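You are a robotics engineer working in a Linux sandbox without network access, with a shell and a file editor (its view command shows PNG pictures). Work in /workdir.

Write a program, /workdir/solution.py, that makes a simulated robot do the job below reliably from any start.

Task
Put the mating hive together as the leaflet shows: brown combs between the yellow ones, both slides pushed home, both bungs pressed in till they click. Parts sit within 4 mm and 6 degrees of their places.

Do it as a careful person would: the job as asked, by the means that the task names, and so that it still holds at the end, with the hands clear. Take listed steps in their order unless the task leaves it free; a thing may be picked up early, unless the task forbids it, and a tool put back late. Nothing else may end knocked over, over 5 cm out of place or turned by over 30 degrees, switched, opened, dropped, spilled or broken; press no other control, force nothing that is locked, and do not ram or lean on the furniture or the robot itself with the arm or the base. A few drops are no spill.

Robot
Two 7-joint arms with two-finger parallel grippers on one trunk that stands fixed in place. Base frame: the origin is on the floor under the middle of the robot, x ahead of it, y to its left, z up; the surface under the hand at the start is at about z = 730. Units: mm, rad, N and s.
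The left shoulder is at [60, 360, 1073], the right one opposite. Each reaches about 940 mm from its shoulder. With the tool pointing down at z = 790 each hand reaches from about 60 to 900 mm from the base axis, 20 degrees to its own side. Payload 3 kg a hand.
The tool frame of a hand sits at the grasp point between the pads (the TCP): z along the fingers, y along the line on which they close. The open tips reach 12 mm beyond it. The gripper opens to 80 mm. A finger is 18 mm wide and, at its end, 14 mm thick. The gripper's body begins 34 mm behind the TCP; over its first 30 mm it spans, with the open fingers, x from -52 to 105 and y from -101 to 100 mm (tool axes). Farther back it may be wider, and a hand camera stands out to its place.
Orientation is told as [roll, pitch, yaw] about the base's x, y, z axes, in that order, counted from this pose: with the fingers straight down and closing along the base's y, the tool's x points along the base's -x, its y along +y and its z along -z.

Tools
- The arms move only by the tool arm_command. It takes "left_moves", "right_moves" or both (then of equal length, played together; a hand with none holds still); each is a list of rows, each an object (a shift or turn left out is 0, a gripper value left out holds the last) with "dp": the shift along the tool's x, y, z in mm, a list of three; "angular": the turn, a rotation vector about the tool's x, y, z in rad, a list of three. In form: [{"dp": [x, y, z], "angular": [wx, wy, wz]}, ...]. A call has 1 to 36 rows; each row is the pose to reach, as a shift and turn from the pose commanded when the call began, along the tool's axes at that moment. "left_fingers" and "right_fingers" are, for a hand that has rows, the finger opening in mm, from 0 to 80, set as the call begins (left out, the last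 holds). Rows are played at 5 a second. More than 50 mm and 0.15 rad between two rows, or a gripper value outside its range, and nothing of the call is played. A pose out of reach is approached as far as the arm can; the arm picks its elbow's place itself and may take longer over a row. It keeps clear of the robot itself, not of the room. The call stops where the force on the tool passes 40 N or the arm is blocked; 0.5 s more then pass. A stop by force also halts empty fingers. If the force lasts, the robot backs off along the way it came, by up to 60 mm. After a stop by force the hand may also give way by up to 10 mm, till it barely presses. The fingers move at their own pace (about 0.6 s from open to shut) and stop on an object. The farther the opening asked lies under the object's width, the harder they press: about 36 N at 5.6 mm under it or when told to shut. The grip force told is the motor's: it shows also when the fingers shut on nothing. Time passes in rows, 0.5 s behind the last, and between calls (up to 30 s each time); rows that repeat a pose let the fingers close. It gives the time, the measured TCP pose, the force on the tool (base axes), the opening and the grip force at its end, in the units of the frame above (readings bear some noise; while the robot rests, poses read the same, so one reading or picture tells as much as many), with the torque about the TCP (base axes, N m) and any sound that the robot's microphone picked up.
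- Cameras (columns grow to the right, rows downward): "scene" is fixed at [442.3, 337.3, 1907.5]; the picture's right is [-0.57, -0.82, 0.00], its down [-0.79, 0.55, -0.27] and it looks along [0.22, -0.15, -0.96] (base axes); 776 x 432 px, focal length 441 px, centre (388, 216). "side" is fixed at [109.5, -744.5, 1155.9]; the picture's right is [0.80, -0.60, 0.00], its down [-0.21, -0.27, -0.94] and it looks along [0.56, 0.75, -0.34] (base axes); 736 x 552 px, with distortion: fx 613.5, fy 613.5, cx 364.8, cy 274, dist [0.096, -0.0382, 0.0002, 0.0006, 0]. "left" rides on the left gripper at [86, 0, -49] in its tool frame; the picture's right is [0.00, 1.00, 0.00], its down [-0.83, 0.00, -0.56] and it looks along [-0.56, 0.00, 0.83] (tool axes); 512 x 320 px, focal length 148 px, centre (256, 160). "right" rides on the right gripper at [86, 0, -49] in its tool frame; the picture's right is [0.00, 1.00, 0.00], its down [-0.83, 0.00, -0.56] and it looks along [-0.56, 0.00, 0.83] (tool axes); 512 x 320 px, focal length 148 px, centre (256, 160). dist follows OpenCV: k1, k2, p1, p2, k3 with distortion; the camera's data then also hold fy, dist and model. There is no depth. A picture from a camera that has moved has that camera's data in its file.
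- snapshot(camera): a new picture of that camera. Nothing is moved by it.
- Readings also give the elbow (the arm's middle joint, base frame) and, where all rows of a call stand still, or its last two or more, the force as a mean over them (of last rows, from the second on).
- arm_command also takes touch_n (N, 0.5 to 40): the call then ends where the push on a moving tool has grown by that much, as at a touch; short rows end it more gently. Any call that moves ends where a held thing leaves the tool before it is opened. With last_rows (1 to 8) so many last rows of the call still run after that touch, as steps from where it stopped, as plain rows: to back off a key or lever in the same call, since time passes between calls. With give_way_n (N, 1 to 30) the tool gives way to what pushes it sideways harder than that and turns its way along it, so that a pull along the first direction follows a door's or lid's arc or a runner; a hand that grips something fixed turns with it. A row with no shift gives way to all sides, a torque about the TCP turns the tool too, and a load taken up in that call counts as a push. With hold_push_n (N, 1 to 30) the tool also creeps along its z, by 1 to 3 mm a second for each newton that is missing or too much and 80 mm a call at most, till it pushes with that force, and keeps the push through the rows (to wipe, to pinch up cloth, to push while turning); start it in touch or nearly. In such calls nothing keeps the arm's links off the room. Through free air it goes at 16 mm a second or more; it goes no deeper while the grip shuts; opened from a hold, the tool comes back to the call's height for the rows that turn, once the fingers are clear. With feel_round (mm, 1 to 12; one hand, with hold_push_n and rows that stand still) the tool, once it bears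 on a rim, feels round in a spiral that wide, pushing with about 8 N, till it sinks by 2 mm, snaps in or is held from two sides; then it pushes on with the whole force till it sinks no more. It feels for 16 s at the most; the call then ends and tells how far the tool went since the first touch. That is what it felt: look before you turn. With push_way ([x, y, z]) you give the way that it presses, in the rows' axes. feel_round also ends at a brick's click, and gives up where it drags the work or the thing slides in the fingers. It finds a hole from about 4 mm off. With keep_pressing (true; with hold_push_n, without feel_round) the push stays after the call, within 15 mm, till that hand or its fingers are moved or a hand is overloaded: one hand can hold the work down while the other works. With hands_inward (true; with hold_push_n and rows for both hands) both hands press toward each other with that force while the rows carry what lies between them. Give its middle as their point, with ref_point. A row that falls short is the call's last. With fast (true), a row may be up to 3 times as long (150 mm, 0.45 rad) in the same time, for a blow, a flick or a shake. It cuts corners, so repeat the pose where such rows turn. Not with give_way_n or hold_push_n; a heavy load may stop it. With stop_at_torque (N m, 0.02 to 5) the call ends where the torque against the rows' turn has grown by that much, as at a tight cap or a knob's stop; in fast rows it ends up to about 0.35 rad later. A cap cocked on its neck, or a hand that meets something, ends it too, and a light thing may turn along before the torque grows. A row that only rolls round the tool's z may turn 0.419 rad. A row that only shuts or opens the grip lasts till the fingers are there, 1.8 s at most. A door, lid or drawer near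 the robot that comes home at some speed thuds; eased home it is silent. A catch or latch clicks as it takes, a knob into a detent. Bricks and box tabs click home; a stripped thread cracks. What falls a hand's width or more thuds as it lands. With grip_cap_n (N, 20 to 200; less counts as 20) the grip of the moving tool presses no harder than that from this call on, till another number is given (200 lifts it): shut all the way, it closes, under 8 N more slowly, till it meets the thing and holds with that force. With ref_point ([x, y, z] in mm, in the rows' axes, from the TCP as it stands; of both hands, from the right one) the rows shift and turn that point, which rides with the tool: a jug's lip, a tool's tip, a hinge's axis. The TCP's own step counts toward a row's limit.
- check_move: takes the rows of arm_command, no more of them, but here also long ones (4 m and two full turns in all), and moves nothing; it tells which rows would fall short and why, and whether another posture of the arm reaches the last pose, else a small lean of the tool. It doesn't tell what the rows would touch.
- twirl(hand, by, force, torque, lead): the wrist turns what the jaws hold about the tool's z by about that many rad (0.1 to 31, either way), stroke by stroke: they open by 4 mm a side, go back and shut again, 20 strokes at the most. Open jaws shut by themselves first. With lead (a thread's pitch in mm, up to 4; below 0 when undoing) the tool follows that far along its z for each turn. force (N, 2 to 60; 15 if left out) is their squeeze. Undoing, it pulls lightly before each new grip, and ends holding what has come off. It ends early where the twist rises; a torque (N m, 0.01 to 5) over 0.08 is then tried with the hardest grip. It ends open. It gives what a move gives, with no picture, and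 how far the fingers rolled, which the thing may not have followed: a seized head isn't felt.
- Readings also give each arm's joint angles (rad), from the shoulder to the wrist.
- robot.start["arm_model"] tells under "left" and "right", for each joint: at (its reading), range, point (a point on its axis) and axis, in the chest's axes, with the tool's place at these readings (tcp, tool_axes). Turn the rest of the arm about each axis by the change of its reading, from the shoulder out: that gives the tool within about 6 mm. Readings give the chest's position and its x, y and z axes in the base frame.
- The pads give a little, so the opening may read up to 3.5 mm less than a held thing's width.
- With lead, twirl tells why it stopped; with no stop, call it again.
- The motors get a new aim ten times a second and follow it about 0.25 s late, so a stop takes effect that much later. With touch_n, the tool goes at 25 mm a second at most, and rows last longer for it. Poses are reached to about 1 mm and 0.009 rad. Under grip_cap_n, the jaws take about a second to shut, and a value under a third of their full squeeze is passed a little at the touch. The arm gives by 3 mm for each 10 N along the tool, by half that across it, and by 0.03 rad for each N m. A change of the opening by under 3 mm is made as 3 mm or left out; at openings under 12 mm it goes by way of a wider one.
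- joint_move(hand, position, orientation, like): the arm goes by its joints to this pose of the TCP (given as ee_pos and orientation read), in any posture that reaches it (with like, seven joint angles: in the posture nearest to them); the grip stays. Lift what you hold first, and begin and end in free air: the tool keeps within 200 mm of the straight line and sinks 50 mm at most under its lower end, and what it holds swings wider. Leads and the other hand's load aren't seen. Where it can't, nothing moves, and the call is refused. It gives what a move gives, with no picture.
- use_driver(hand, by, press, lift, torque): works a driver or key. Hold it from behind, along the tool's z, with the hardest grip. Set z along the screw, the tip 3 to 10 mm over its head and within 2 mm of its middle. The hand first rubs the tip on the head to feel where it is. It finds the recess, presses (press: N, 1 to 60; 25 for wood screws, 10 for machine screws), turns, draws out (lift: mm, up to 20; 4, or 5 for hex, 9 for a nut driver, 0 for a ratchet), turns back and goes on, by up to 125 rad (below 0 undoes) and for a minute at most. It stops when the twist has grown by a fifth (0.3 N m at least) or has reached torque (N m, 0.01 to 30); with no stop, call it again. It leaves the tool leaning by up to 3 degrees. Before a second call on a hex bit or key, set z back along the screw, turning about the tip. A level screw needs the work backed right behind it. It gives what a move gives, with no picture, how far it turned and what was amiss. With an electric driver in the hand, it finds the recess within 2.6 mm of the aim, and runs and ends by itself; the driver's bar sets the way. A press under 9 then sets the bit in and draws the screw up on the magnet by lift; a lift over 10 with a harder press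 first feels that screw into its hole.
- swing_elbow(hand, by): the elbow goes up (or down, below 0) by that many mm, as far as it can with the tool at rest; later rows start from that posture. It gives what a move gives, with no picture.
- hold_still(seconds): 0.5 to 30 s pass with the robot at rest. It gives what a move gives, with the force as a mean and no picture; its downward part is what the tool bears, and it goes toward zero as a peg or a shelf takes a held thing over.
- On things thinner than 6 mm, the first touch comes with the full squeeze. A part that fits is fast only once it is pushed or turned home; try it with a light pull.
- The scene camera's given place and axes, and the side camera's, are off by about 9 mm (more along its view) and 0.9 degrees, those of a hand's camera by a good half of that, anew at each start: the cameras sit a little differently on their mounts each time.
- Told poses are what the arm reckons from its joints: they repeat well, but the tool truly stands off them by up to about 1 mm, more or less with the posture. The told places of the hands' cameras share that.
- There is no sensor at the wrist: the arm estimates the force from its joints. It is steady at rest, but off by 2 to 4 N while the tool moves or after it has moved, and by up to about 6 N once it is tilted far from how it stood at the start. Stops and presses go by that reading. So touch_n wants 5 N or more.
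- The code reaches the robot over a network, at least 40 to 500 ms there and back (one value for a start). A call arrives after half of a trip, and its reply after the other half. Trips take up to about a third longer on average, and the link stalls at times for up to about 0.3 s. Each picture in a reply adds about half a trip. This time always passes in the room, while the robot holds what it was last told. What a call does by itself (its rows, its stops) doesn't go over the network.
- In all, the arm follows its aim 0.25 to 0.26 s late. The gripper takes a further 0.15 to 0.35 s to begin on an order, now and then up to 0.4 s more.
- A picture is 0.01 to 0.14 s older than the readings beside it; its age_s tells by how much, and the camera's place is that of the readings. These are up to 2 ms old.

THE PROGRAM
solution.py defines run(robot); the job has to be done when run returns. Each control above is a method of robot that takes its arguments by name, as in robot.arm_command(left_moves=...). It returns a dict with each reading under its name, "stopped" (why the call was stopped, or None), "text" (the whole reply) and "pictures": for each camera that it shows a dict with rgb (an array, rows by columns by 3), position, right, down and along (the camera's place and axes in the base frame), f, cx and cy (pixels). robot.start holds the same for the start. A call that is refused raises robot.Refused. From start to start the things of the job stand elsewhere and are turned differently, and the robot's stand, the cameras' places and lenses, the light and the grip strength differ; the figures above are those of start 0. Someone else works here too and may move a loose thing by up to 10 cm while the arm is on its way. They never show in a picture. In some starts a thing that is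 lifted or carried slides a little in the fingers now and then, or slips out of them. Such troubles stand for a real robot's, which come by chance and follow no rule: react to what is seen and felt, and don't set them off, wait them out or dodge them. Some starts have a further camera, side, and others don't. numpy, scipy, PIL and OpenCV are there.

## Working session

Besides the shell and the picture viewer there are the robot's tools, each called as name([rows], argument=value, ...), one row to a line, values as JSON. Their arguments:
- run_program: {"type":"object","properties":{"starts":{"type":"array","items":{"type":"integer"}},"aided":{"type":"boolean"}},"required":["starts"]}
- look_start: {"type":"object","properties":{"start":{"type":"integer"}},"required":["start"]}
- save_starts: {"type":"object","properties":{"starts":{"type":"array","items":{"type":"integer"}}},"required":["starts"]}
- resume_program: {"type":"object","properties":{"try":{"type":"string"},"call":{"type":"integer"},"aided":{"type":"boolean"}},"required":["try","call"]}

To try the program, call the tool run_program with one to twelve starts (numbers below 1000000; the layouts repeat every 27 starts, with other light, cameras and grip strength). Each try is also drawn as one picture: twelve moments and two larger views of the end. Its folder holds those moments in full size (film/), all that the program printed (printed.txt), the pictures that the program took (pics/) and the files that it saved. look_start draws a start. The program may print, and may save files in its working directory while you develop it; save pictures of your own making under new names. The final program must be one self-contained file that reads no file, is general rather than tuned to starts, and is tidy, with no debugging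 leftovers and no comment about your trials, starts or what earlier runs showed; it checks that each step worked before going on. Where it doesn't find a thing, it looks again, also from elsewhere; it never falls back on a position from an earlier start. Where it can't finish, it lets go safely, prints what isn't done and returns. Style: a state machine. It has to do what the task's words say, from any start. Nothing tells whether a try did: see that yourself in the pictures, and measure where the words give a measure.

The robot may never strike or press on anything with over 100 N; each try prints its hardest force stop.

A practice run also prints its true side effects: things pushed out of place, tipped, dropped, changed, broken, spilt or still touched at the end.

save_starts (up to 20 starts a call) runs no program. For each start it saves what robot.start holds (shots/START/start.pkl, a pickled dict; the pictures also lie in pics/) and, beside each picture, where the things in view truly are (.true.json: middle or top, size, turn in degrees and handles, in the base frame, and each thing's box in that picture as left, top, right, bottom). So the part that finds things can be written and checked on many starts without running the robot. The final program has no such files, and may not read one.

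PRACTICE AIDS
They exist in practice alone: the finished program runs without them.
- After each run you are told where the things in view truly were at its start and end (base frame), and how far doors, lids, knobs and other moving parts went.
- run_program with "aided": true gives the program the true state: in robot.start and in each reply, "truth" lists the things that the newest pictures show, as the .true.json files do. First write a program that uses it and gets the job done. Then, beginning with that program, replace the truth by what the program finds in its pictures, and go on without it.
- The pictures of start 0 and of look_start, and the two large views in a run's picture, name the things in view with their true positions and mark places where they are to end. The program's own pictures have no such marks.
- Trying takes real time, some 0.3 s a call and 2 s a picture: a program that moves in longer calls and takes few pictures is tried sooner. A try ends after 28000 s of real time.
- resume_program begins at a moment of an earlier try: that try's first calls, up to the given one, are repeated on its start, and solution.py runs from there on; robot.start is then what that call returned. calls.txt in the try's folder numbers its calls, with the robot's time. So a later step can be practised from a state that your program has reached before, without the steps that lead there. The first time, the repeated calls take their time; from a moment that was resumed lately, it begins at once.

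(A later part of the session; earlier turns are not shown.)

run_program(starts=[282,283,284,285,286,287,288,289,290,291,292,293], aided=true)

```text
start 282: the program ran to its end; ended at 934 s after 439 calls; force stops 2, the hardest at 41 N; side effects: none; picture: runs/049_start282/film.png
truly, at the start (base frame, mm): hive body middle [828.0, -85.0, 792.0], turned -93.0 degrees; floor slide middle [629.0, -34.0, 740.0], turned -78.0 degrees; entrance slide middle [680.0, -240.0, 735.0], turned 112.0 degrees; queen grid middle [636.0, -349.0, 788.0], turned -102.0 degrees; syrup feeder middle [583.0, -424.0, 779.0], turned -86.0 degrees; foundation frame middle [621.0, 216.0, 794.0], turned -93.0 degrees; comb frame middle [629.0, 335.0, 794.0], turned -93.0 degrees; comb frame middle [624.0, 255.0, 794.0], turned -93.0 degrees; comb frame middle [619.0, 176.0, 794.0], turned -93.0 degrees; foundation frame middle [626.0, 295.0, 794.0], turned -93.0 degrees; crown board middle [820.0, 255.0, 743.0], turned -84.0 degrees; hive roof middle [864.0, -445.0, 775.0], turned -70.0 degrees; cork bung middle [587.0, -500.0, 741.0], turned 10.0 degrees; cork bung middle [673.0, -496.0, 741.0], turned -39.0 degrees; slotted block middle [641.0, -323.0, 743.0], turned -102.0 degrees; frame rack middle [624.0, 255.0, 783.0], turned -93.0 degrees
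truly, at the end (base frame, mm): hive body middle [710.0, -34.0, 792.0], turned -85.0 degrees; floor slide middle [690.0, -55.0, 748.0], turned -85.0 degrees; entrance slide middle [698.0, 98.0, 785.0], turned -85.0 degrees; queen grid middle [718.0, -113.0, 800.0], turned -85.0 degrees; syrup feeder middle [721.0, -149.0, 797.0], turned -85.0 degrees; foundation frame middle [701.0, 50.0, 805.0], turned -85.0 degrees; comb frame middle [708.0, -20.0, 805.0], turned -85.0 degrees; comb frame middle [704.0, 15.0, 805.0], turned -85.0 degrees; comb frame middle [712.0, -54.0, 805.0], turned -85.0 degrees; foundation frame middle [715.0, -89.0, 805.0], turned 95.0 degrees; crown board middle [712.0, -52.0, 868.0], turned -85.0 degrees; hive roof middle [712.0, -51.0, 886.0], turned -85.0 degrees; cork bung middle [720.0, -132.0, 866.0], turned 46.0 degrees; cork bung middle [705.0, 27.0, 867.0], turned -4.0 degrees; frame rack middle [624.0, 255.0, 783.0], turned -93.0 degrees; slotted block middle [642.0, -321.0, 743.0], turned -102.0 degrees

start 283: the program ran to its end; ended at 824 s after 453 calls; force stops 0; side effects: none; picture: runs/049_start283/film.png
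truly, at the start (base frame, mm): hive body middle [831.0, 77.0, 792.0], turned -94.0 degrees; floor slide middle [623.0, 78.0, 740.0], turned -95.0 degrees; entrance slide middle [650.0, -102.0, 772.0], turned -83.0 degrees; queen grid middle [658.0, -166.0, 788.0], turned -83.0 degrees; syrup feeder middle [624.0, -265.0, 779.0], turned -67.0 degrees; foundation frame middle [635.0, 351.0, 794.0], turned -98.0 degrees; comb frame middle [652.0, 470.0, 794.0], turned -98.0 degrees; comb frame middle [641.0, 390.0, 794.0], turned -98.0 degrees; comb frame middle [629.0, 311.0, 794.0], turned -98.0 degrees; foundation frame middle [646.0, 430.0, 794.0], turned -98.0 degrees; crown board middle [839.0, 405.0, 743.0], turned -95.0 degrees; hive roof middle [905.0, -295.0, 775.0], turned -81.0 degrees; cork bung middle [619.0, -432.0, 741.0], turned -111.0 degrees; cork bung middle [688.0, -375.0, 741.0], turned -39.0 degrees; frame rack middle [641.0, 390.0, 783.0], turned -98.0 degrees; slotted block middle [655.0, -139.0, 743.0], turned -83.0 degrees
truly, at the end (base frame, mm): hive body middle [730.0, 89.0, 792.0], turned -89.0 degrees; floor slide middle [708.0, 71.0, 748.0], turned -89.0 degrees; entrance slide middle [729.0, 221.0, 785.0], turned -89.0 degrees; queen grid middle [731.0, 10.0, 800.0], turned -89.0 degrees; syrup feeder middle [732.0, -25.0, 797.0], turned -90.0 degrees; foundation frame middle [728.0, 175.0, 805.0], turned -89.0 degrees; comb frame middle [729.0, 103.0, 805.0], turned -89.0 degrees; comb frame middle [728.0, 139.0, 805.0], turned -89.0 degrees; comb frame middle [729.0, 69.0, 805.0], turned -89.0 degrees; foundation frame middle [730.0, 34.0, 805.0], turned -89.0 degrees; crown board middle [731.0, 69.0, 868.0], turned -89.0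 degrees; hive roof middle [730.0, 70.0, 886.0], turned -89.0 degrees; cork bung middle [732.0, -11.0, 866.0], turned -81.0 degrees; cork bung middle [730.0, 149.0, 866.0], turned 52.0 degrees; frame rack middle [641.0, 390.0, 783.0], turned -98.0 degrees; slotted block middle [655.0, -138.0, 743.0], turned -82.0 degrees

start 284: the program ran to its end; ended at 969 s after 448 calls; force stops 0; side effects: none; picture: runs/049_start284/film.png
truly, at the start (base frame, mm): hive body middle [830.0, 91.0, 792.0], turned -104.0 degrees; floor slide middle [620.0, 101.0, 740.0], turned -94.0 degrees; entrance slide middle [618.0, -94.0, 735.0], turned 55.0 degrees; queen grid middle [651.0, -226.0, 788.0], turned -87.0 degrees; syrup feeder middle [707.0, -458.0, 779.0], turned -39.0 degrees; foundation frame middle [606.0, 349.0, 794.0], turned -88.0 degrees; comb frame middle [602.0, 469.0, 794.0], turned -88.0 degrees; comb frame middle [605.0, 389.0, 794.0], turned -88.0 degrees; comb frame middle [608.0, 309.0, 794.0], turned -88.0 degrees; foundation frame middle [603.0, 429.0, 794.0], turned -88.0 degrees; crown board middle [804.0, 439.0, 743.0], turned -108.0 degrees; hive roof middle [951.0, -239.0, 775.0], turned -24.0 degrees; cork bung middle [585.0, -357.0, 741.0], turned 7.0 degrees; cork bung middle [719.0, -347.0, 741.0], turned -144.0 degrees; frame rack middle [605.0, 389.0, 783.0], turned -88.0 degrees; slotted block middle [650.0, -200.0, 743.0], turned -87.0 degrees
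truly, at the end (base frame, mm): hive body middle [731.0, 29.0, 792.0], turned -90.0 degrees; floor slide middle [709.0, 10.0, 748.0], turned -90.0 degrees; entrance slide middle [732.0, 161.0, 785.0], turned -90.0 degrees; queen grid middle [731.0, -49.0, 800.0], turned -90.0 degrees; syrup feeder middle [732.0, -87.0, 797.0], turned -90.0 degrees; foundation frame middle [731.0, 114.0, 805.0], turned -90.0 degrees; comb frame middle [730.0, 44.0, 805.0], turned -90.0 degrees; comb frame middle [730.0, 78.0, 805.0], turned -90.0 degrees; comb frame middle [730.0, 9.0, 805.0], turned -90.0 degrees; foundation frame middle [731.0, -26.0, 805.0], turned -90.0 degrees; crown board middle [731.0, 11.0, 868.0], turned -90.0 degrees; hive roof middle [731.0, 11.0, 886.0], turned 90.0 degrees; cork bung middle [731.0, 91.0, 867.0], turned 126.0 degrees; cork bung middle [730.0, -69.0, 867.0], turned -113.0 degrees; frame rack middle [605.0, 389.0, 783.0], turned -88.0 degrees; slotted block middle [650.0, -200.0, 743.0], turned -87.0 degrees

start 285: the program ran to its end; ended at 734 s after 405 calls; force stops 0; side effects: none; picture: runs/049_start285/film.png
truly, at the start (base frame, mm): hive body middle [809.0, -40.0, 792.0], turned -95.0 degrees; floor slide middle [626.0, -19.0, 740.0], turned -87.0 degrees; entrance slide middle [652.0, -211.0, 772.0], turned -120.0 degrees; queen grid middle [619.0, -266.0, 788.0], turned -120.0 degrees; syrup feeder middle [642.0, -533.0, 779.0], turned 90.0 degrees; foundation frame middle [651.0, 196.0, 794.0], turned -90.0 degrees; comb frame middle [652.0, 316.0, 794.0], turned -90.0 degrees; comb frame middle [652.0, 236.0, 794.0], turned -90.0 degrees; comb frame middle [651.0, 156.0, 794.0], turned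 -90.0 degrees; foundation frame middle [652.0, 276.0, 794.0], turned -90.0 degrees; crown board middle [815.0, 286.0, 743.0], turned -90.0 degrees; hive roof middle [843.0, -392.0, 775.0], turned -88.0 degrees; cork bung middle [553.0, -461.0, 741.0], turned 26.0 degrees; cork bung middle [620.0, -449.0, 741.0], turned -37.0 degrees; frame rack middle [652.0, 236.0, 783.0], turned -90.0 degrees; slotted block middle [633.0, -243.0, 743.0], turned -120.0 degrees
truly, at the end (base frame, mm): hive body middle [750.0, -42.0, 792.0], turned -90.0 degrees; floor slide middle [729.0, -60.0, 748.0], turned -90.0 degrees; entrance slide middle [751.0, 90.0, 785.0], turned -90.0 degrees; queen grid middle [750.0, -121.0, 800.0], turned -90.0 degrees; syrup feeder middle [750.0, -157.0, 797.0], turned 90.0 degrees; foundation frame middle [751.0, 43.0, 805.0], turned -91.0 degrees; comb frame middle [750.0, -27.0, 805.0], turned -90.0 degrees; comb frame middle [750.0, 8.0, 805.0], turned -90.0 degrees; comb frame middle [750.0, -62.0, 805.0], turned -90.0 degrees; foundation frame middle [750.0, -97.0, 805.0], turned 90.0 degrees; crown board middle [752.0, -60.0, 868.0], turned -90.0 degrees; hive roof middle [751.0, -61.0, 886.0], turned -90.0 degrees; cork bung middle [752.0, -140.0, 866.0], turned 56.0 degrees; cork bung middle [752.0, 20.0, 866.0], turned -37.0 degrees; frame rack middle [652.0, 236.0, 783.0], turned -90.0 degrees; slotted block middle [633.0, -243.0, 743.0], turned -120.0 degrees

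start 286: the program ran to its end; ended at 702 s after 398 calls; force stops 0; side effects: none; picture: runs/049_start286/film.png
truly, at the start (base frame, mm): hive body middle [808.0, 29.0, 792.0], turned -89.0 degrees; floor slide middle [611.0, 1.0, 740.0], turned -92.0 degrees; entrance slide middle [661.0, -168.0, 772.0], turned -107.0 degrees; queen grid middle [642.0, -229.0, 788.0], turned -107.0 degrees; syrup feeder middle [587.0, -341.0, 779.0], turned -92.0 degrees; foundation frame middle [612.0, 228.0, 794.0], turned -90.0 degrees; comb frame middle [612.0, 348.0, 794.0], turned -90.0 degrees; comb frame middle [612.0, 268.0, 794.0], turned -90.0 degrees; comb frame middle [613.0, 188.0, 794.0], turned -90.0 degrees; foundation frame middle [612.0, 308.0, 794.0], turned -90.0 degrees; crown board middle [809.0, 401.0, 743.0], turned 101.0 degrees; hive roof middle [916.0, -346.0, 775.0], turned 130.0 degrees; cork bung middle [680.0, -320.0, 741.0], turned -20.0 degrees; cork bung middle [697.0, -401.0, 741.0], turned -124.0 degrees; frame rack middle [612.0, 268.0, 783.0], turned -90.0 degrees; slotted block middle [650.0, -204.0, 743.0], turned -107.0 degrees
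truly, at the end (base frame, mm): hive body middle [742.0, 8.0, 792.0], turned -95.0 degrees; floor slide middle [719.0, -8.0, 748.0], turned -95.0 degrees; entrance slide middle [753.0, 140.0, 785.0], turned -95.0 degrees; queen grid middle [736.0, -70.0, 800.0], turned -95.0 degrees; syrup feeder middle [734.0, -107.0, 797.0], turned -95.0 degrees; foundation frame middle [749.0, 93.0, 805.0], turned -95.0 degrees; comb frame middle [742.0, 23.0, 805.0], turned -94.0 degrees; comb frame middle [747.0, 58.0, 805.0], turned -94.0 degrees; comb frame middle [741.0, -12.0, 805.0], turned -94.0 degrees; foundation frame middle [737.0, -46.0, 805.0], turned 85.0 degrees; crown board middle [740.0, -9.0, 868.0], turned 85.0 degrees; hive roof middle [740.0, -11.0, 886.0], turned -95.0 degrees; frame rack middle [612.0, 266.0, 783.0], turned -89.0 degrees; slotted block middle [650.0, -204.0, 743.0], turned -107.0 degrees

start 287: the program ran to its end; ended at 1175 s after 558 calls; force stops 0; side effects: none; picture: runs/049_start287/film.png
truly, at the start (base frame, mm): hive body middle [856.0, -7.0, 792.0], turned 92.0 degrees; floor slide middle [630.0, 0.0, 740.0], turned -90.0 degrees; entrance slide middle [741.0, -200.0, 735.0], turned -124.0 degrees; queen grid middle [609.0, -252.0, 788.0], turned -90.0 degrees; syrup feeder middle [623.0, -313.0, 779.0], turned -92.0 degrees; foundation frame middle [618.0, 199.0, 794.0], turned -91.0 degrees; comb frame middle [620.0, 319.0, 794.0], turned -91.0 degrees; comb frame middle [618.0, 239.0, 794.0], turned -91.0 degrees; comb frame middle [617.0, 159.0, 794.0], turned -91.0 degrees; foundation frame middle [619.0, 279.0, 794.0], turned -91.0 degrees; crown board middle [838.0, 395.0, 743.0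], turned -96.0 degrees; hive roof middle [955.0, -298.0, 775.0], turned 4.0 degrees; cork bung middle [654.0, -479.0, 741.0], turned 10.0 degrees; cork bung middle [733.0, -331.0, 741.0], turned 34.0 degrees; frame rack middle [618.0, 239.0, 783.0], turned -91.0 degrees; slotted block middle [609.0, -226.0, 743.0], turned -90.0 degrees
truly, at the end (base frame, mm): hive body middle [751.0, -11.0, 792.0], turned -95.0 degrees; floor slide middle [728.0, -28.0, 748.0], turned -95.0 degrees; entrance slide middle [763.0, 121.0, 785.0], turned -95.0 degrees; queen grid middle [745.0, -89.0, 800.0], turned -95.0 degrees; syrup feeder middle [742.0, -126.0, 797.0], turned -95.0 degrees; foundation frame middle [759.0, 74.0, 805.0], turned -95.0 degrees; comb frame middle [753.0, 4.0, 805.0], turned -95.0 degrees; comb frame middle [755.0, 39.0, 805.0], turned -95.0 degrees; comb frame middle [750.0, -31.0, 805.0], turned -94.0 degrees; foundation frame middle [746.0, -66.0, 805.0], turned -95.0 degrees; crown board middle [750.0, -28.0, 868.0], turned -95.0 degrees; hive roof middle [749.0, -28.0, 886.0], turned 85.0 degrees; cork bung middle [757.0, 52.0, 866.0], turned 59.0 degrees; frame rack middle [618.0, 239.0, 783.0], turned -91.0 degrees; slotted block middle [609.0, -226.0, 743.0], turned -90.0 degrees

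start 288: the program ran to its end; ended at 530 s after 234 calls; force stops 0; side effects: none; picture: runs/049_start288/film.png
truly, at the start (base frame, mm): hive body middle [813.0, 20.0, 792.0], turned -91.0 degrees; floor slide middle [612.0, 26.0, 740.0], turned -90.0 degrees; entrance slide middle [632.0, -141.0, 743.0], turned -88.0 degrees; queen grid middle [682.0, -262.0, 788.0], turned -81.0 degrees; syrup feeder middle [601.0, -336.0, 779.0], turned -96.0 degrees; foundation frame middle [626.0, 299.0, 794.0], turned -87.0 degrees; comb frame middle [619.0, 419.0, 794.0], turned -87.0 degrees; comb frame middle [624.0, 339.0, 794.0], turned -87.0 degrees; comb frame middle [628.0, 259.0, 794.0], turned -87.0 degrees; foundation frame middle [621.0, 379.0, 794.0], turned -87.0 degrees; crown board middle [819.0, 379.0, 743.0], turned -86.0 degrees; hive roof middle [943.0, -355.0, 775.0], turned 22.0 degrees; cork bung middle [597.0, -419.0, 741.0], turned 163.0 degrees; cork bung middle [686.0, -447.0, 741.0], turned -12.0 degrees; frame rack middle [624.0, 339.0, 783.0], turned -87.0 degrees; slotted block middle [678.0, -236.0, 743.0], turned -81.0 degrees
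truly, at the end (base frame, mm): hive body middle [818.0, 20.0, 792.0], turned -91.0 degrees; floor slide middle [796.0, 1.0, 748.0], turned -91.0 degrees; entrance slide middle [659.0, -98.0, 743.0], turned -88.0 degrees; queen grid middle [682.0, -262.0, 788.0], turned -81.0 degrees; syrup feeder middle [601.0, -336.0, 779.0], turned -96.0 degrees; foundation frame middle [626.0, 299.0, 794.0], turned -87.0 degrees; comb frame middle [619.0, 419.0, 794.0], turned -87.0 degrees; comb frame middle [624.0, 339.0, 794.0], turned -87.0 degrees; comb frame middle [628.0, 259.0, 794.0], turned -87.0 degrees; foundation frame middle [621.0, 379.0, 794.0], turned -87.0 degrees; crown board middle [819.0, 379.0, 743.0], turned -86.0 degrees; hive roof middle [943.0, -355.0, 775.0], turned 22.0 degrees; cork bung middle [597.0, -419.0, 741.0], turned 163.0 degrees; cork bung middle [686.0, -447.0, 741.0], turned -12.0 degrees; frame rack middle [624.0, 339.0, 783.0], turned -87.0 degrees; slotted block middle [678.0, -236.0, 743.0], turned -81.0 degrees

start 289: the program ran to its end; ended at 936 s after 424 calls; force stops 0; side effects: none; picture: runs/049_start289/film.png
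truly, at the start (base frame, mm): hive body middle [818.0, 22.0, 792.0], turned -89.0 degrees; floor slide middle [618.0, 12.0, 740.0], turned -75.0 degrees; entrance slide middle [650.0, -161.0, 772.0], turned -87.0 degrees; queen grid middle [653.0, -225.0, 788.0], turned -87.0 degrees; syrup feeder middle [694.0, -345.0, 779.0], turned -98.0 degrees; foundation frame middle [634.0, 255.0, 794.0], turned -78.0 degrees; comb frame middle [610.0, 373.0, 794.0], turned -78.0 degrees; comb frame middle [626.0, 295.0, 794.0], turned -78.0 degrees; comb frame middle [642.0, 216.0, 794.0], turned -78.0 degrees; foundation frame middle [618.0, 334.0, 794.0], turned -78.0 degrees; crown board middle [834.0, 363.0, 743.0], turned -79.0 degrees; hive roof middle [949.0, -300.0, 775.0], turned -23.0 degrees; cork bung middle [590.0, -317.0, 741.0], turned -6.0 degrees; cork bung middle [725.0, -470.0, 741.0], turned 7.0 degrees; frame rack middle [626.0, 295.0, 783.0], turned -78.0 degrees; slotted block middle [652.0, -199.0, 743.0], turned -87.0 degrees
truly, at the end (base frame, mm): hive body middle [730.0, 27.0, 792.0], turned -90.0 degrees; floor slide middle [708.0, 10.0, 748.0], turned -90.0 degrees; entrance slide middle [730.0, 160.0, 785.0], turned -90.0 degrees; queen grid middle [730.0, -51.0, 800.0], turned -90.0 degrees; syrup feeder middle [730.0, -88.0, 797.0], turned -90.0 degrees; foundation frame middle [730.0, 112.0, 805.0], turned -90.0 degrees; comb frame middle [731.0, 43.0, 805.0], turned -90.0 degrees; comb frame middle [731.0, 77.0, 805.0], turned -90.0 degrees; comb frame middle [729.0, 8.0, 805.0], turned -90.0 degrees; foundation frame middle [729.0, -28.0, 805.0], turned -90.0 degrees; crown board middle [730.0, 8.0, 868.0], turned -90.0 degrees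; hive roof middle [729.0, 9.0, 886.0], turned 90.0 degrees; cork bung middle [730.0, 88.0, 866.0], turned 115.0 degrees; frame rack middle [626.0, 295.0, 783.0], turned -78.0 degrees; slotted block middle [652.0, -199.0, 743.0], turned -87.0 degrees

start 290: the program ran to its end; ended at 821 s after 414 calls; force stops 1, the hardest at 40 N; side effects: none; picture: runs/049_start290/film.png
truly, at the start (base frame, mm): hive body middle [835.0, 6.0, 792.0], turned -74.0 degrees; floor slide middle [616.0, 13.0, 740.0], turned -91.0 degrees; entrance slide middle [727.0, -204.0, 772.0], turned -103.0 degrees; queen grid middle [712.0, -267.0, 788.0], turned -103.0 degrees; syrup feeder middle [645.0, -458.0, 779.0], turned 144.0 degrees; foundation frame middle [603.0, 270.0, 794.0], turned -97.0 degrees; comb frame middle [618.0, 389.0, 794.0], turned -97.0 degrees; comb frame middle [608.0, 309.0, 794.0], turned -97.0 degrees; comb frame middle [598.0, 230.0, 794.0], turned -97.0 degrees; foundation frame middle [613.0, 349.0, 794.0], turned -97.0 degrees; crown board middle [793.0, 378.0, 743.0], turned -90.0 degrees; hive roof middle [947.0, -361.0, 775.0], turned 73.0 degrees; cork bung middle [569.0, -357.0, 741.0], turned 161.0 degrees; cork bung middle [757.0, -394.0, 741.0], turned 28.0 degrees; frame rack middle [608.0, 309.0, 783.0], turned -97.0 degrees; slotted block middle [718.0, -241.0, 743.0], turned -103.0 degrees
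truly, at the end (base frame, mm): hive body middle [729.0, 12.0, 792.0], turned -90.0 degrees; floor slide middle [707.0, -6.0, 748.0], turned -90.0 degrees; entrance slide middle [729.0, 144.0, 785.0], turned -90.0 degrees; queen grid middle [729.0, -67.0, 800.0], turned -90.0 degrees; syrup feeder middle [730.0, -103.0, 797.0], turned 90.0 degrees; foundation frame middle [728.0, 97.0, 805.0], turned -90.0 degrees; comb frame middle [728.0, 27.0, 805.0], turned -90.0 degrees; comb frame middle [728.0, 61.0, 805.0], turned -90.0 degrees; comb frame middle [728.0, -8.0, 805.0], turned -90.0 degrees; foundation frame middle [729.0, -43.0, 805.0], turned -90.0 degrees; crown board middle [729.0, -6.0, 868.0], turned -90.0 degrees; hive roof middle [729.0, -5.0, 886.0], turned 90.0 degrees; cork bung middle [729.0, -86.0, 867.0], turned 161.0 degrees; cork bung middle [729.0, 74.0, 866.0], turned 59.0 degrees; frame rack middle [608.0, 309.0, 783.0], turned -97.0 degrees; slotted block middle [718.0, -241.0, 743.0], turned -103.0 degrees

start 291: the program ran to its end; ended at 862 s after 434 calls; force stops 1, the hardest at 40 N; side effects: none; picture: runs/049_start291/film.png
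truly, at the start (base frame, mm): hive body middle [863.0, 23.0, 792.0], turned -88.0 degrees; floor slide middle [632.0, 38.0, 740.0], turned -90.0 degrees; entrance slide middle [673.0, -158.0, 743.0], turned 113.0 degrees; queen grid middle [661.0, -265.0, 788.0], turned -98.0 degrees; syrup feeder middle [671.0, -510.0, 779.0], turned 81.0 degrees; foundation frame middle [631.0, 226.0, 794.0], turned -88.0 degrees; comb frame middle [628.0, 346.0, 794.0], turned -88.0 degrees; comb frame middle [630.0, 266.0, 794.0], turned -88.0 degrees; comb frame middle [633.0, 186.0, 794.0], turned -88.0 degrees; foundation frame middle [629.0, 306.0, 794.0], turned -88.0 degrees; crown board middle [799.0, 355.0, 743.0], turned -92.0 degrees; hive roof middle [924.0, -347.0, 775.0], turned 127.0 degrees; cork bung middle [685.0, -353.0, 741.0], turned 178.0 degrees; cork bung middle [670.0, -432.0, 741.0], turned 22.0 degrees; slotted block middle [664.0, -239.0, 743.0], turned -98.0 degrees; frame rack middle [630.0, 266.0, 783.0], turned -88.0 degrees
truly, at the end (base frame, mm): hive body middle [730.0, -6.0, 792.0], turned -85.0 degrees; floor slide middle [709.0, -25.0, 748.0], turned -84.0 degrees; entrance slide middle [718.0, 126.0, 785.0], turned -85.0 degrees; queen grid middle [738.0, -83.0, 800.0], turned -85.0 degrees; syrup feeder middle [741.0, -121.0, 797.0], turned 95.0 degrees; foundation frame middle [723.0, 79.0, 805.0], turned -85.0 degrees; comb frame middle [728.0, 10.0, 805.0], turned -85.0 degrees; comb frame middle [726.0, 44.0, 805.0], turned -85.0 degrees; comb frame middle [731.0, -25.0, 805.0], turned -85.0 degrees; foundation frame middle [735.0, -61.0, 805.0], turned 95.0 degrees; crown board middle [733.0, -25.0, 868.0], turned -84.0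 degrees; hive roof middle [732.0, -25.0, 886.0], turned 95.0 degrees; cork bung middle [725.0, 55.0, 866.0], turned -176.0 degrees; cork bung middle [740.0, -104.0, 866.0], turned 57.0 degrees; frame rack middle [630.0, 267.0, 783.0], turned -88.0 degrees; slotted block middle [664.0, -239.0, 743.0], turned -98.0 degrees

start 292: the program ran to its end; ended at 828 s after 428 calls; force stops 0; side effects: none; picture: runs/049_start292/film.png
truly, at the start (base frame, mm): hive body middle [828.0, 25.0, 792.0], turned -86.0 degrees; floor slide middle [627.0, 56.0, 740.0], turned -81.0 degrees; entrance slide middle [672.0, -151.0, 735.0], turned -89.0 degrees; queen grid middle [655.0, -266.0, 788.0], turned -102.0 degrees; syrup feeder middle [613.0, -502.0, 779.0], turned 115.0 degrees; foundation frame middle [600.0, 283.0, 794.0], turned -94.0 degrees; comb frame middle [608.0, 403.0, 794.0], turned -94.0 degrees; comb frame middle [603.0, 323.0, 794.0], turned -94.0 degrees; comb frame middle [597.0, 243.0, 794.0], turned -94.0 degrees; foundation frame middle [606.0, 363.0, 794.0], turned -94.0 degrees; crown board middle [817.0, 373.0, 743.0], turned -66.0 degrees; hive roof middle [899.0, -330.0, 775.0], turned -116.0 degrees; cork bung middle [565.0, -365.0, 741.0], turned -137.0 degrees; cork bung middle [632.0, -362.0, 741.0], turned -23.0 degrees; frame rack middle [603.0, 323.0, 783.0], turned -94.0 degrees; slotted block middle [660.0, -240.0, 743.0], turned -102.0 degrees
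truly, at the end (base frame, mm): hive body middle [730.0, 7.0, 792.0], turned -90.0 degrees; floor slide middle [709.0, -11.0, 748.0], turned -90.0 degrees; entrance slide middle [730.0, 140.0, 785.0], turned -90.0 degrees; queen grid middle [731.0, -71.0, 800.0], turned -90.0 degrees; syrup feeder middle [731.0, -108.0, 797.0], turned 90.0 degrees; foundation frame middle [730.0, 92.0, 805.0], turned -90.0 degrees; comb frame middle [730.0, 22.0, 805.0], turned -90.0 degrees; comb frame middle [730.0, 57.0, 805.0], turned -90.0 degrees; comb frame middle [729.0, -13.0, 805.0], turned -90.0 degrees; foundation frame middle [729.0, -48.0, 805.0], turned 90.0 degrees; crown board middle [731.0, -11.0, 868.0], turned -90.0 degrees; hive roof middle [730.0, -12.0, 886.0], turned -90.0 degrees; cork bung middle [731.0, 69.0, 866.0], turned -47.0 degrees; cork bung middle [731.0, -91.0, 866.0], turned 15.0 degrees; frame rack middle [603.0, 322.0, 783.0], turned -94.0 degrees; slotted block middle [660.0, -240.0, 743.0], turned -101.0 degrees

start 293: the program ran to its end; ended at 837 s after 421 calls; force stops 0; side effects: none; picture: runs/049_start293/film.png
truly, at the start (base frame, mm): hive body middle [826.0, 109.0, 792.0], turned -89.0 degrees; floor slide middle [616.0, 59.0, 740.0], turned -90.0 degrees; entrance slide middle [599.0, -81.0, 743.0], turned 24.0 degrees; queen grid middle [723.0, -183.0, 788.0], turned -124.0 degrees; syrup feeder middle [638.0, -292.0, 779.0], turned -93.0 degrees; foundation frame middle [644.0, 336.0, 794.0], turned -73.0 degrees; comb frame middle [610.0, 451.0, 794.0], turned -73.0 degrees; comb frame middle [633.0, 375.0, 794.0], turned -73.0 degrees; comb frame middle [655.0, 298.0, 794.0], turned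 -73.0 degrees; foundation frame middle [621.0, 413.0, 794.0], turned -73.0 degrees; crown board middle [830.0, 432.0, 743.0], turned 87.0 degrees; hive roof middle [956.0, -289.0, 775.0], turned 81.0 degrees; cork bung middle [610.0, -361.0, 741.0], turned 177.0 degrees; cork bung middle [772.0, -370.0, 741.0], turned 5.0 degrees; frame rack middle [633.0, 375.0, 783.0], turned -73.0 degrees; slotted block middle [738.0, -161.0, 743.0], turned -124.0 degrees
truly, at the end (base frame, mm): hive body middle [731.0, 88.0, 792.0], turned -90.0 degrees; floor slide middle [709.0, 70.0, 748.0], turned -90.0 degrees; entrance slide middle [731.0, 221.0, 785.0], turned -90.0 degrees; queen grid middle [731.0, 10.0, 800.0], turned -89.0 degrees; syrup feeder middle [731.0, -27.0, 797.0], turned -90.0 degrees; foundation frame middle [730.0, 173.0, 805.0], turned -90.0 degrees; comb frame middle [730.0, 104.0, 805.0], turned -90.0 degrees; comb frame middle [732.0, 138.0, 805.0], turned -90.0 degrees; comb frame middle [730.0, 69.0, 805.0], turned -90.0 degrees; foundation frame middle [730.0, 33.0, 805.0], turned -90.0 degrees; crown board middle [733.0, 70.0, 868.0], turned 91.0 degrees; hive roof middle [733.0, 71.0, 886.0], turned 90.0 degrees; cork bung middle [732.0, 150.0, 866.0], turned 148.0 degrees; cork bung middle [734.0, -10.0, 866.0], turned 36.0 degrees; frame rack middle [633.0, 375.0, 783.0], turned -73.0 degrees
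```

```bash
cd /workdir; dev/sm 049
```

```text
== 049_start282 FINISH#437 925s
== 049_start283 FINISH#452 818s
== 049_start284 FINISH#447 962s
== 049_start285 FINISH#404 729s
== 049_start286 FINISH#397 697s
== 049_start287 FINISH#557 1169s
   DRAG#31 floor slide: the body isn't where it was
   found body (930.3 -91.3 730.0 y174.5 l0.0) m0.72 w0.67 err[-0.1  0.   0.5] yaw174/175 tilt0
   GRIP#374 crown board: the crown isn't where it was
   found crown (839.5 395.2 730.1 y-95.7 l0.0) m0.78 w0.74 err[1.5 0.2 0.1] yaw-95/-96 tilt0
   GRIP#383 crown board: the crown isn't where it was
   found crown (839.6 395.2 730.1 y-95.6 l0.0) m0.77 w0.73 err[1.6 0.2 0.1] yaw-95/-96 tilt0
== 049_start288 FINISH#233 524s
   GRIP#58 entrance slide: the gate isn't where it was
   found gate (658.4 -60.5 732.0 y128.6 l90.0) m0.74 w0.61 err[ 1.4  0.6 -0.2] yaw128/-88 tilt90
   GRIP#68 entrance slide: the fingers didn't get hold of the part+++++++
   Not done: entrance slide
   Not done: queen grid
   Not done: feeder
   Not done: brown comb 2
   Not done: brown comb 1
   Not done: brown comb 3
   Not done: yellow frame by the grid
   Not done: yellow frame by the entrance
   Not done: crown board
   Not done: bung 1
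   Not done: bung 2
   Not done: roof
== 049_start289 FINISH#423 930s
   CARRY#272 crown board: the held thing left the tool
   fallen v[281, 283, 285, 287] crown (833.9 362.9 730.1 y-79.1 l0.0) m0.84 w0.81 p1.10 err[-1.1 -0.1  0.1] yaw-7
   found crown (833.9 362.9 730.1 y-79.1 l0.0) m0.84 w0.81 err[-1.1 -0.1  0.1] yaw-79/-79 tilt0
== 049_start290 FINISH#413 813s
== 049_start291 FINISH#432 853s
   PULL#384 roof: the roof isn't where it was
   found roof (894.2 -391.2 730.0 y-50.8 l0.0) m0.77 w0.62 err[ 0.2 -0.3 -0.3] yaw-50/129 tilt0
== 049_start292 FINISH#427 822s
== 049_start293 FINISH#420 831s
   PULL#367 roof: the roof isn't where it was
   found roof (853.1 -371.5 730.0 y-87.5 l0.0) m0.77 w0.65 err[-0.9  0.5 -0.4] yaw-87/93 tilt0
```

```bash
cd /workdir && ls && wc -l src/*.py && dev/lg 049_start288 55 60
```

```text
__pycache__
clean_038.py
dev
mk
mk2
pics
runs
shots
solution.py
src
src_bak_0
src_bak_1
src_bak_2
src_bak_3
src_bak_4
src_bak_5
src_bak_6
src_bak_7
src_bak_8
start0
tools
v
   206 src/a_geom.py
   100 src/b_model.py
   217 src/c_fit.py
   274 src/d_find.py
   164 src/d_hunt.py
   189 src/e_arm.py
   686 src/f_plan.py
   173 src/g_bench.py
   480 src/h_job.py
     4 src/z_run.py
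  2493 total
GRIP [entrance slide] #58 151s cpu31
     #59 154s l 6r  [630.2, -106.9, 785.1] F[-0.9, -1.3, 1.4] op34.4  
   see v[60] gate m0.28 w0.29 n92 g0.9 d[-0. -0. -0.] 0.0deg err[-26.3 -42.3  -0.2] yaw13/-88 tilt90
entrance slide: the gate isnt where it was
RECOVER [entrance slide] #60 154s cpu31
   TRUE [(gate, [659.0, -98.0, 743.0], -88.0, 90)]
     #62 157s l 9r  [629.3, -102.6, 861.0] F[-0.6, 0.0, 0.2] op34.4  
SEARCH [entrance slide] #62 157s cpu31
   miss floor out 0.0 aside 0.0 deg 0.0 True
   found gate (658.4 -60.5 732.0 y128.6 l90.0) m0.74 w0.61 err[ 1.4  0.6 -0.2] yaw128/-88 tilt90
CHOOSE [entrance slide] #64 157s cpu32
PLAN [entrance slide] #64 157s cpu32
   plan gate right (658.4 -60.5 732.0 y128.6 l90.0) -> (622.0 18.5 732.0 y-150.0 l90.0) grip [-18.   0.  66.]  tilt 12
APPROACH [entrance slide] #64 157s cpu33
     #66 172s r 20r {fingers: 34.0} [661.4, -125.2, 819.6] F[0.7, -1.0, 0.7] op34.4  
   see v[67, 68] gate m0.57 w0.52 n116 g1.2 d[-0.4 -0.1 -0. ] 0.0deg err[ 1.   0.5 -0.2] yaw-121/-88 tilt90
GRIP [entrance slide] #68 172s cpu33
     #69 175s r 6r  [661.3, -125.8, 777.2] F[0.4, -0.5, -0.7] op34.4  
   see v[70] gate m0.66 w0.45 n92 g0.8 d[-2.2 -0.4 -0. ] 0.5deg err[-1.3  0.1 -0.2] yaw-159/-88 tilt90
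     #71 179s r 14r {touch_n: 9} [658.8, -126.6, 749.8] F[0.7, -0.5, 0.5] op34.4  
     #72 180s r 4r {fingers: 0.0} [658.7, -126.6, 749.8] F[0.7, -0.5, 0.5] op0.0  
entrance slide: the fingers didnt get hold of the part
RECOVER [entrance slide] #72 180s cpu33
   TRUE [(gate, [659.0, -98.0, 743.0], -88.0, 90)]
     #74 183s r 8r  [658.6, -126.6, 819.5] F[-0.3, -0.4, -0.2] op0.0  
SEARCH [entrance slide] #74 183s cpu33
     #98 NOTE swing_elbow [-0.571, -0.433, 0.389, 2.548, 0.497, 0.925, -1.367] None
   see v[96, 88] roof m0.80 w0.77 n1119 g2.1 d[-0.2 -0.2  0. ] 0.0deg err[-0.9  0.1 -0.4] yaw-158/22 tilt0
   see v[77, 88] body m0.72 w0.70 n1712 g1.9 d[-0.8  0.8 -0. ] 0.1deg err[-1.   0.4  0.5] yaw-90/-91 tilt0
   see v[77, 88] crown m0.82 w0.79 n706 g2.5 d[ 0.  -0.3 -0. ] 0.0deg err[-0.2  1.6  0. ] yaw-86/-86 tilt0
   see v[88, 90] rack m0.64 w0.52 n1157 g1.8 d[ 0.2  0.1 -0. ] 0.1deg err[-1.1  1.6  0.3] yaw-87/-87 tilt0
   see v[77, 79] block m0.78 w0.73 n530 g2.3 d[ 0.  -0.3 -0. ] 0.0deg err[-1.4  0.6 -0.2] yaw-80/-81 tilt0
   see v[77, 90] leaflet m0.65 w0.50 n633 g2.0 d[-0.2 -0.9  1. ] 0.2deg 
   see v[77, 79] gate m0.71 w0.57 n305 g1.9 d[ 0.4  0.2 -0. ] 0.0deg err[-0.9  0.3 -0.2] yaw-165/-88 tilt90
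   see v[77, 79] feeder m0.78 w0.77 n678 g1.8 d[-0.1 -0.5 -0. ] 0.1deg err[-1.1  0.1  0.2] yaw-95/-96 tilt0
   see v[88, 77] bung m0.70 w0.54 n57 g2.0 d[-0.  -0.1  0. ] 0.0deg err[-1.2  0.3  0.2] yaw0/-12 tilt0
   see v[77, 79] bung m0.73 w0.55 n25 g2.3 d[-0. -0.  0.] 0.0deg err[-0.8  0.5  0.2] yaw0/163 tilt0
   miss floor out -0.0 aside 0.0 deg 0.0 True
CHOOSE [entrance slide] #98 231s cpu35
PLAN [entrance slide] #98 231s cpu35
   plan gate right (656.4 -60.8 732.0 y-165.7 l90.0) -> (622.0 18.5 732.0 y-150.0 l90.0) grip [-18.   0.  66.]  tilt 12
APPROACH [entrance slide] #98 231s cpu35
     #99 238s r 20r {fingers: 34.0} [658.3, -125.5, 819.2] F[0.2, -1.1, -0.7] op33.8  
   see v[100, 101] gate m0.73 w0.57 n116 g1.2 d[-0.5 -0.1 -0. ] 0.0deg err[-1.4  0.2 -0.2] yaw-160/-88 tilt90
GRIP [entrance slide] #101 238s cpu36
     #102 240s r 6r  [658.0, -125.7, 777.3] F[0.6, -0.6, 0.0] op33.8  
   see v[103] gate m0.67 w0.46 n92 g0.8 d[ 0.2 -0.2 -0. ] 0.0deg err[-1.2  0.1 -0.2] yaw-166/-88 tilt90
     #104 244s r 13r {touch_n: 9} [658.5, -126.6, 749.5] F[0.1, -0.2, 0.0] op33.8  
     #105 246s r 4r {fingers: 0.0} [658.5, -126.6, 749.5] F[0.1, -0.3, 0.0] op0.0  
entrance slide: the fingers didnt get hold of the part
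RECOVER [entrance slide] #105 246s cpu36
   TRUE [(gate, [659.0, -98.0, 743.0], -88.0, 90)]
     #107 248s r 8r  [658.2, -127.0, 818.9] F[0.4, -0.9, -0.9] op0.0  
CHOOSE [entrance slide] #107 248s cpu36
PLAN [entrance slide] #107 248s cpu36
   plan gate left (656.2 -61.0 732.0 y-166.9 l90.0) -> (622.0 18.5 732.0 y-150.0 l90.0) grip [-16.   0.  66.]  tilt 0
APPROACH [entrance slide] #107 248s cpu36
     #109 260s l 26r {fingers: 34.0} [659.4, -125.8, 818.2] F[0.1, -1.1, -0.9] op33.8  
   see v[110, 111] gate m0.73 w0.59 n123 g1.2 d[0.5 0.5 0. ] 0.0deg err[-0.6  0.6 -0.2] yaw-173/-88 tilt90
GRIP [entrance slide] #111 260s cpu36
```

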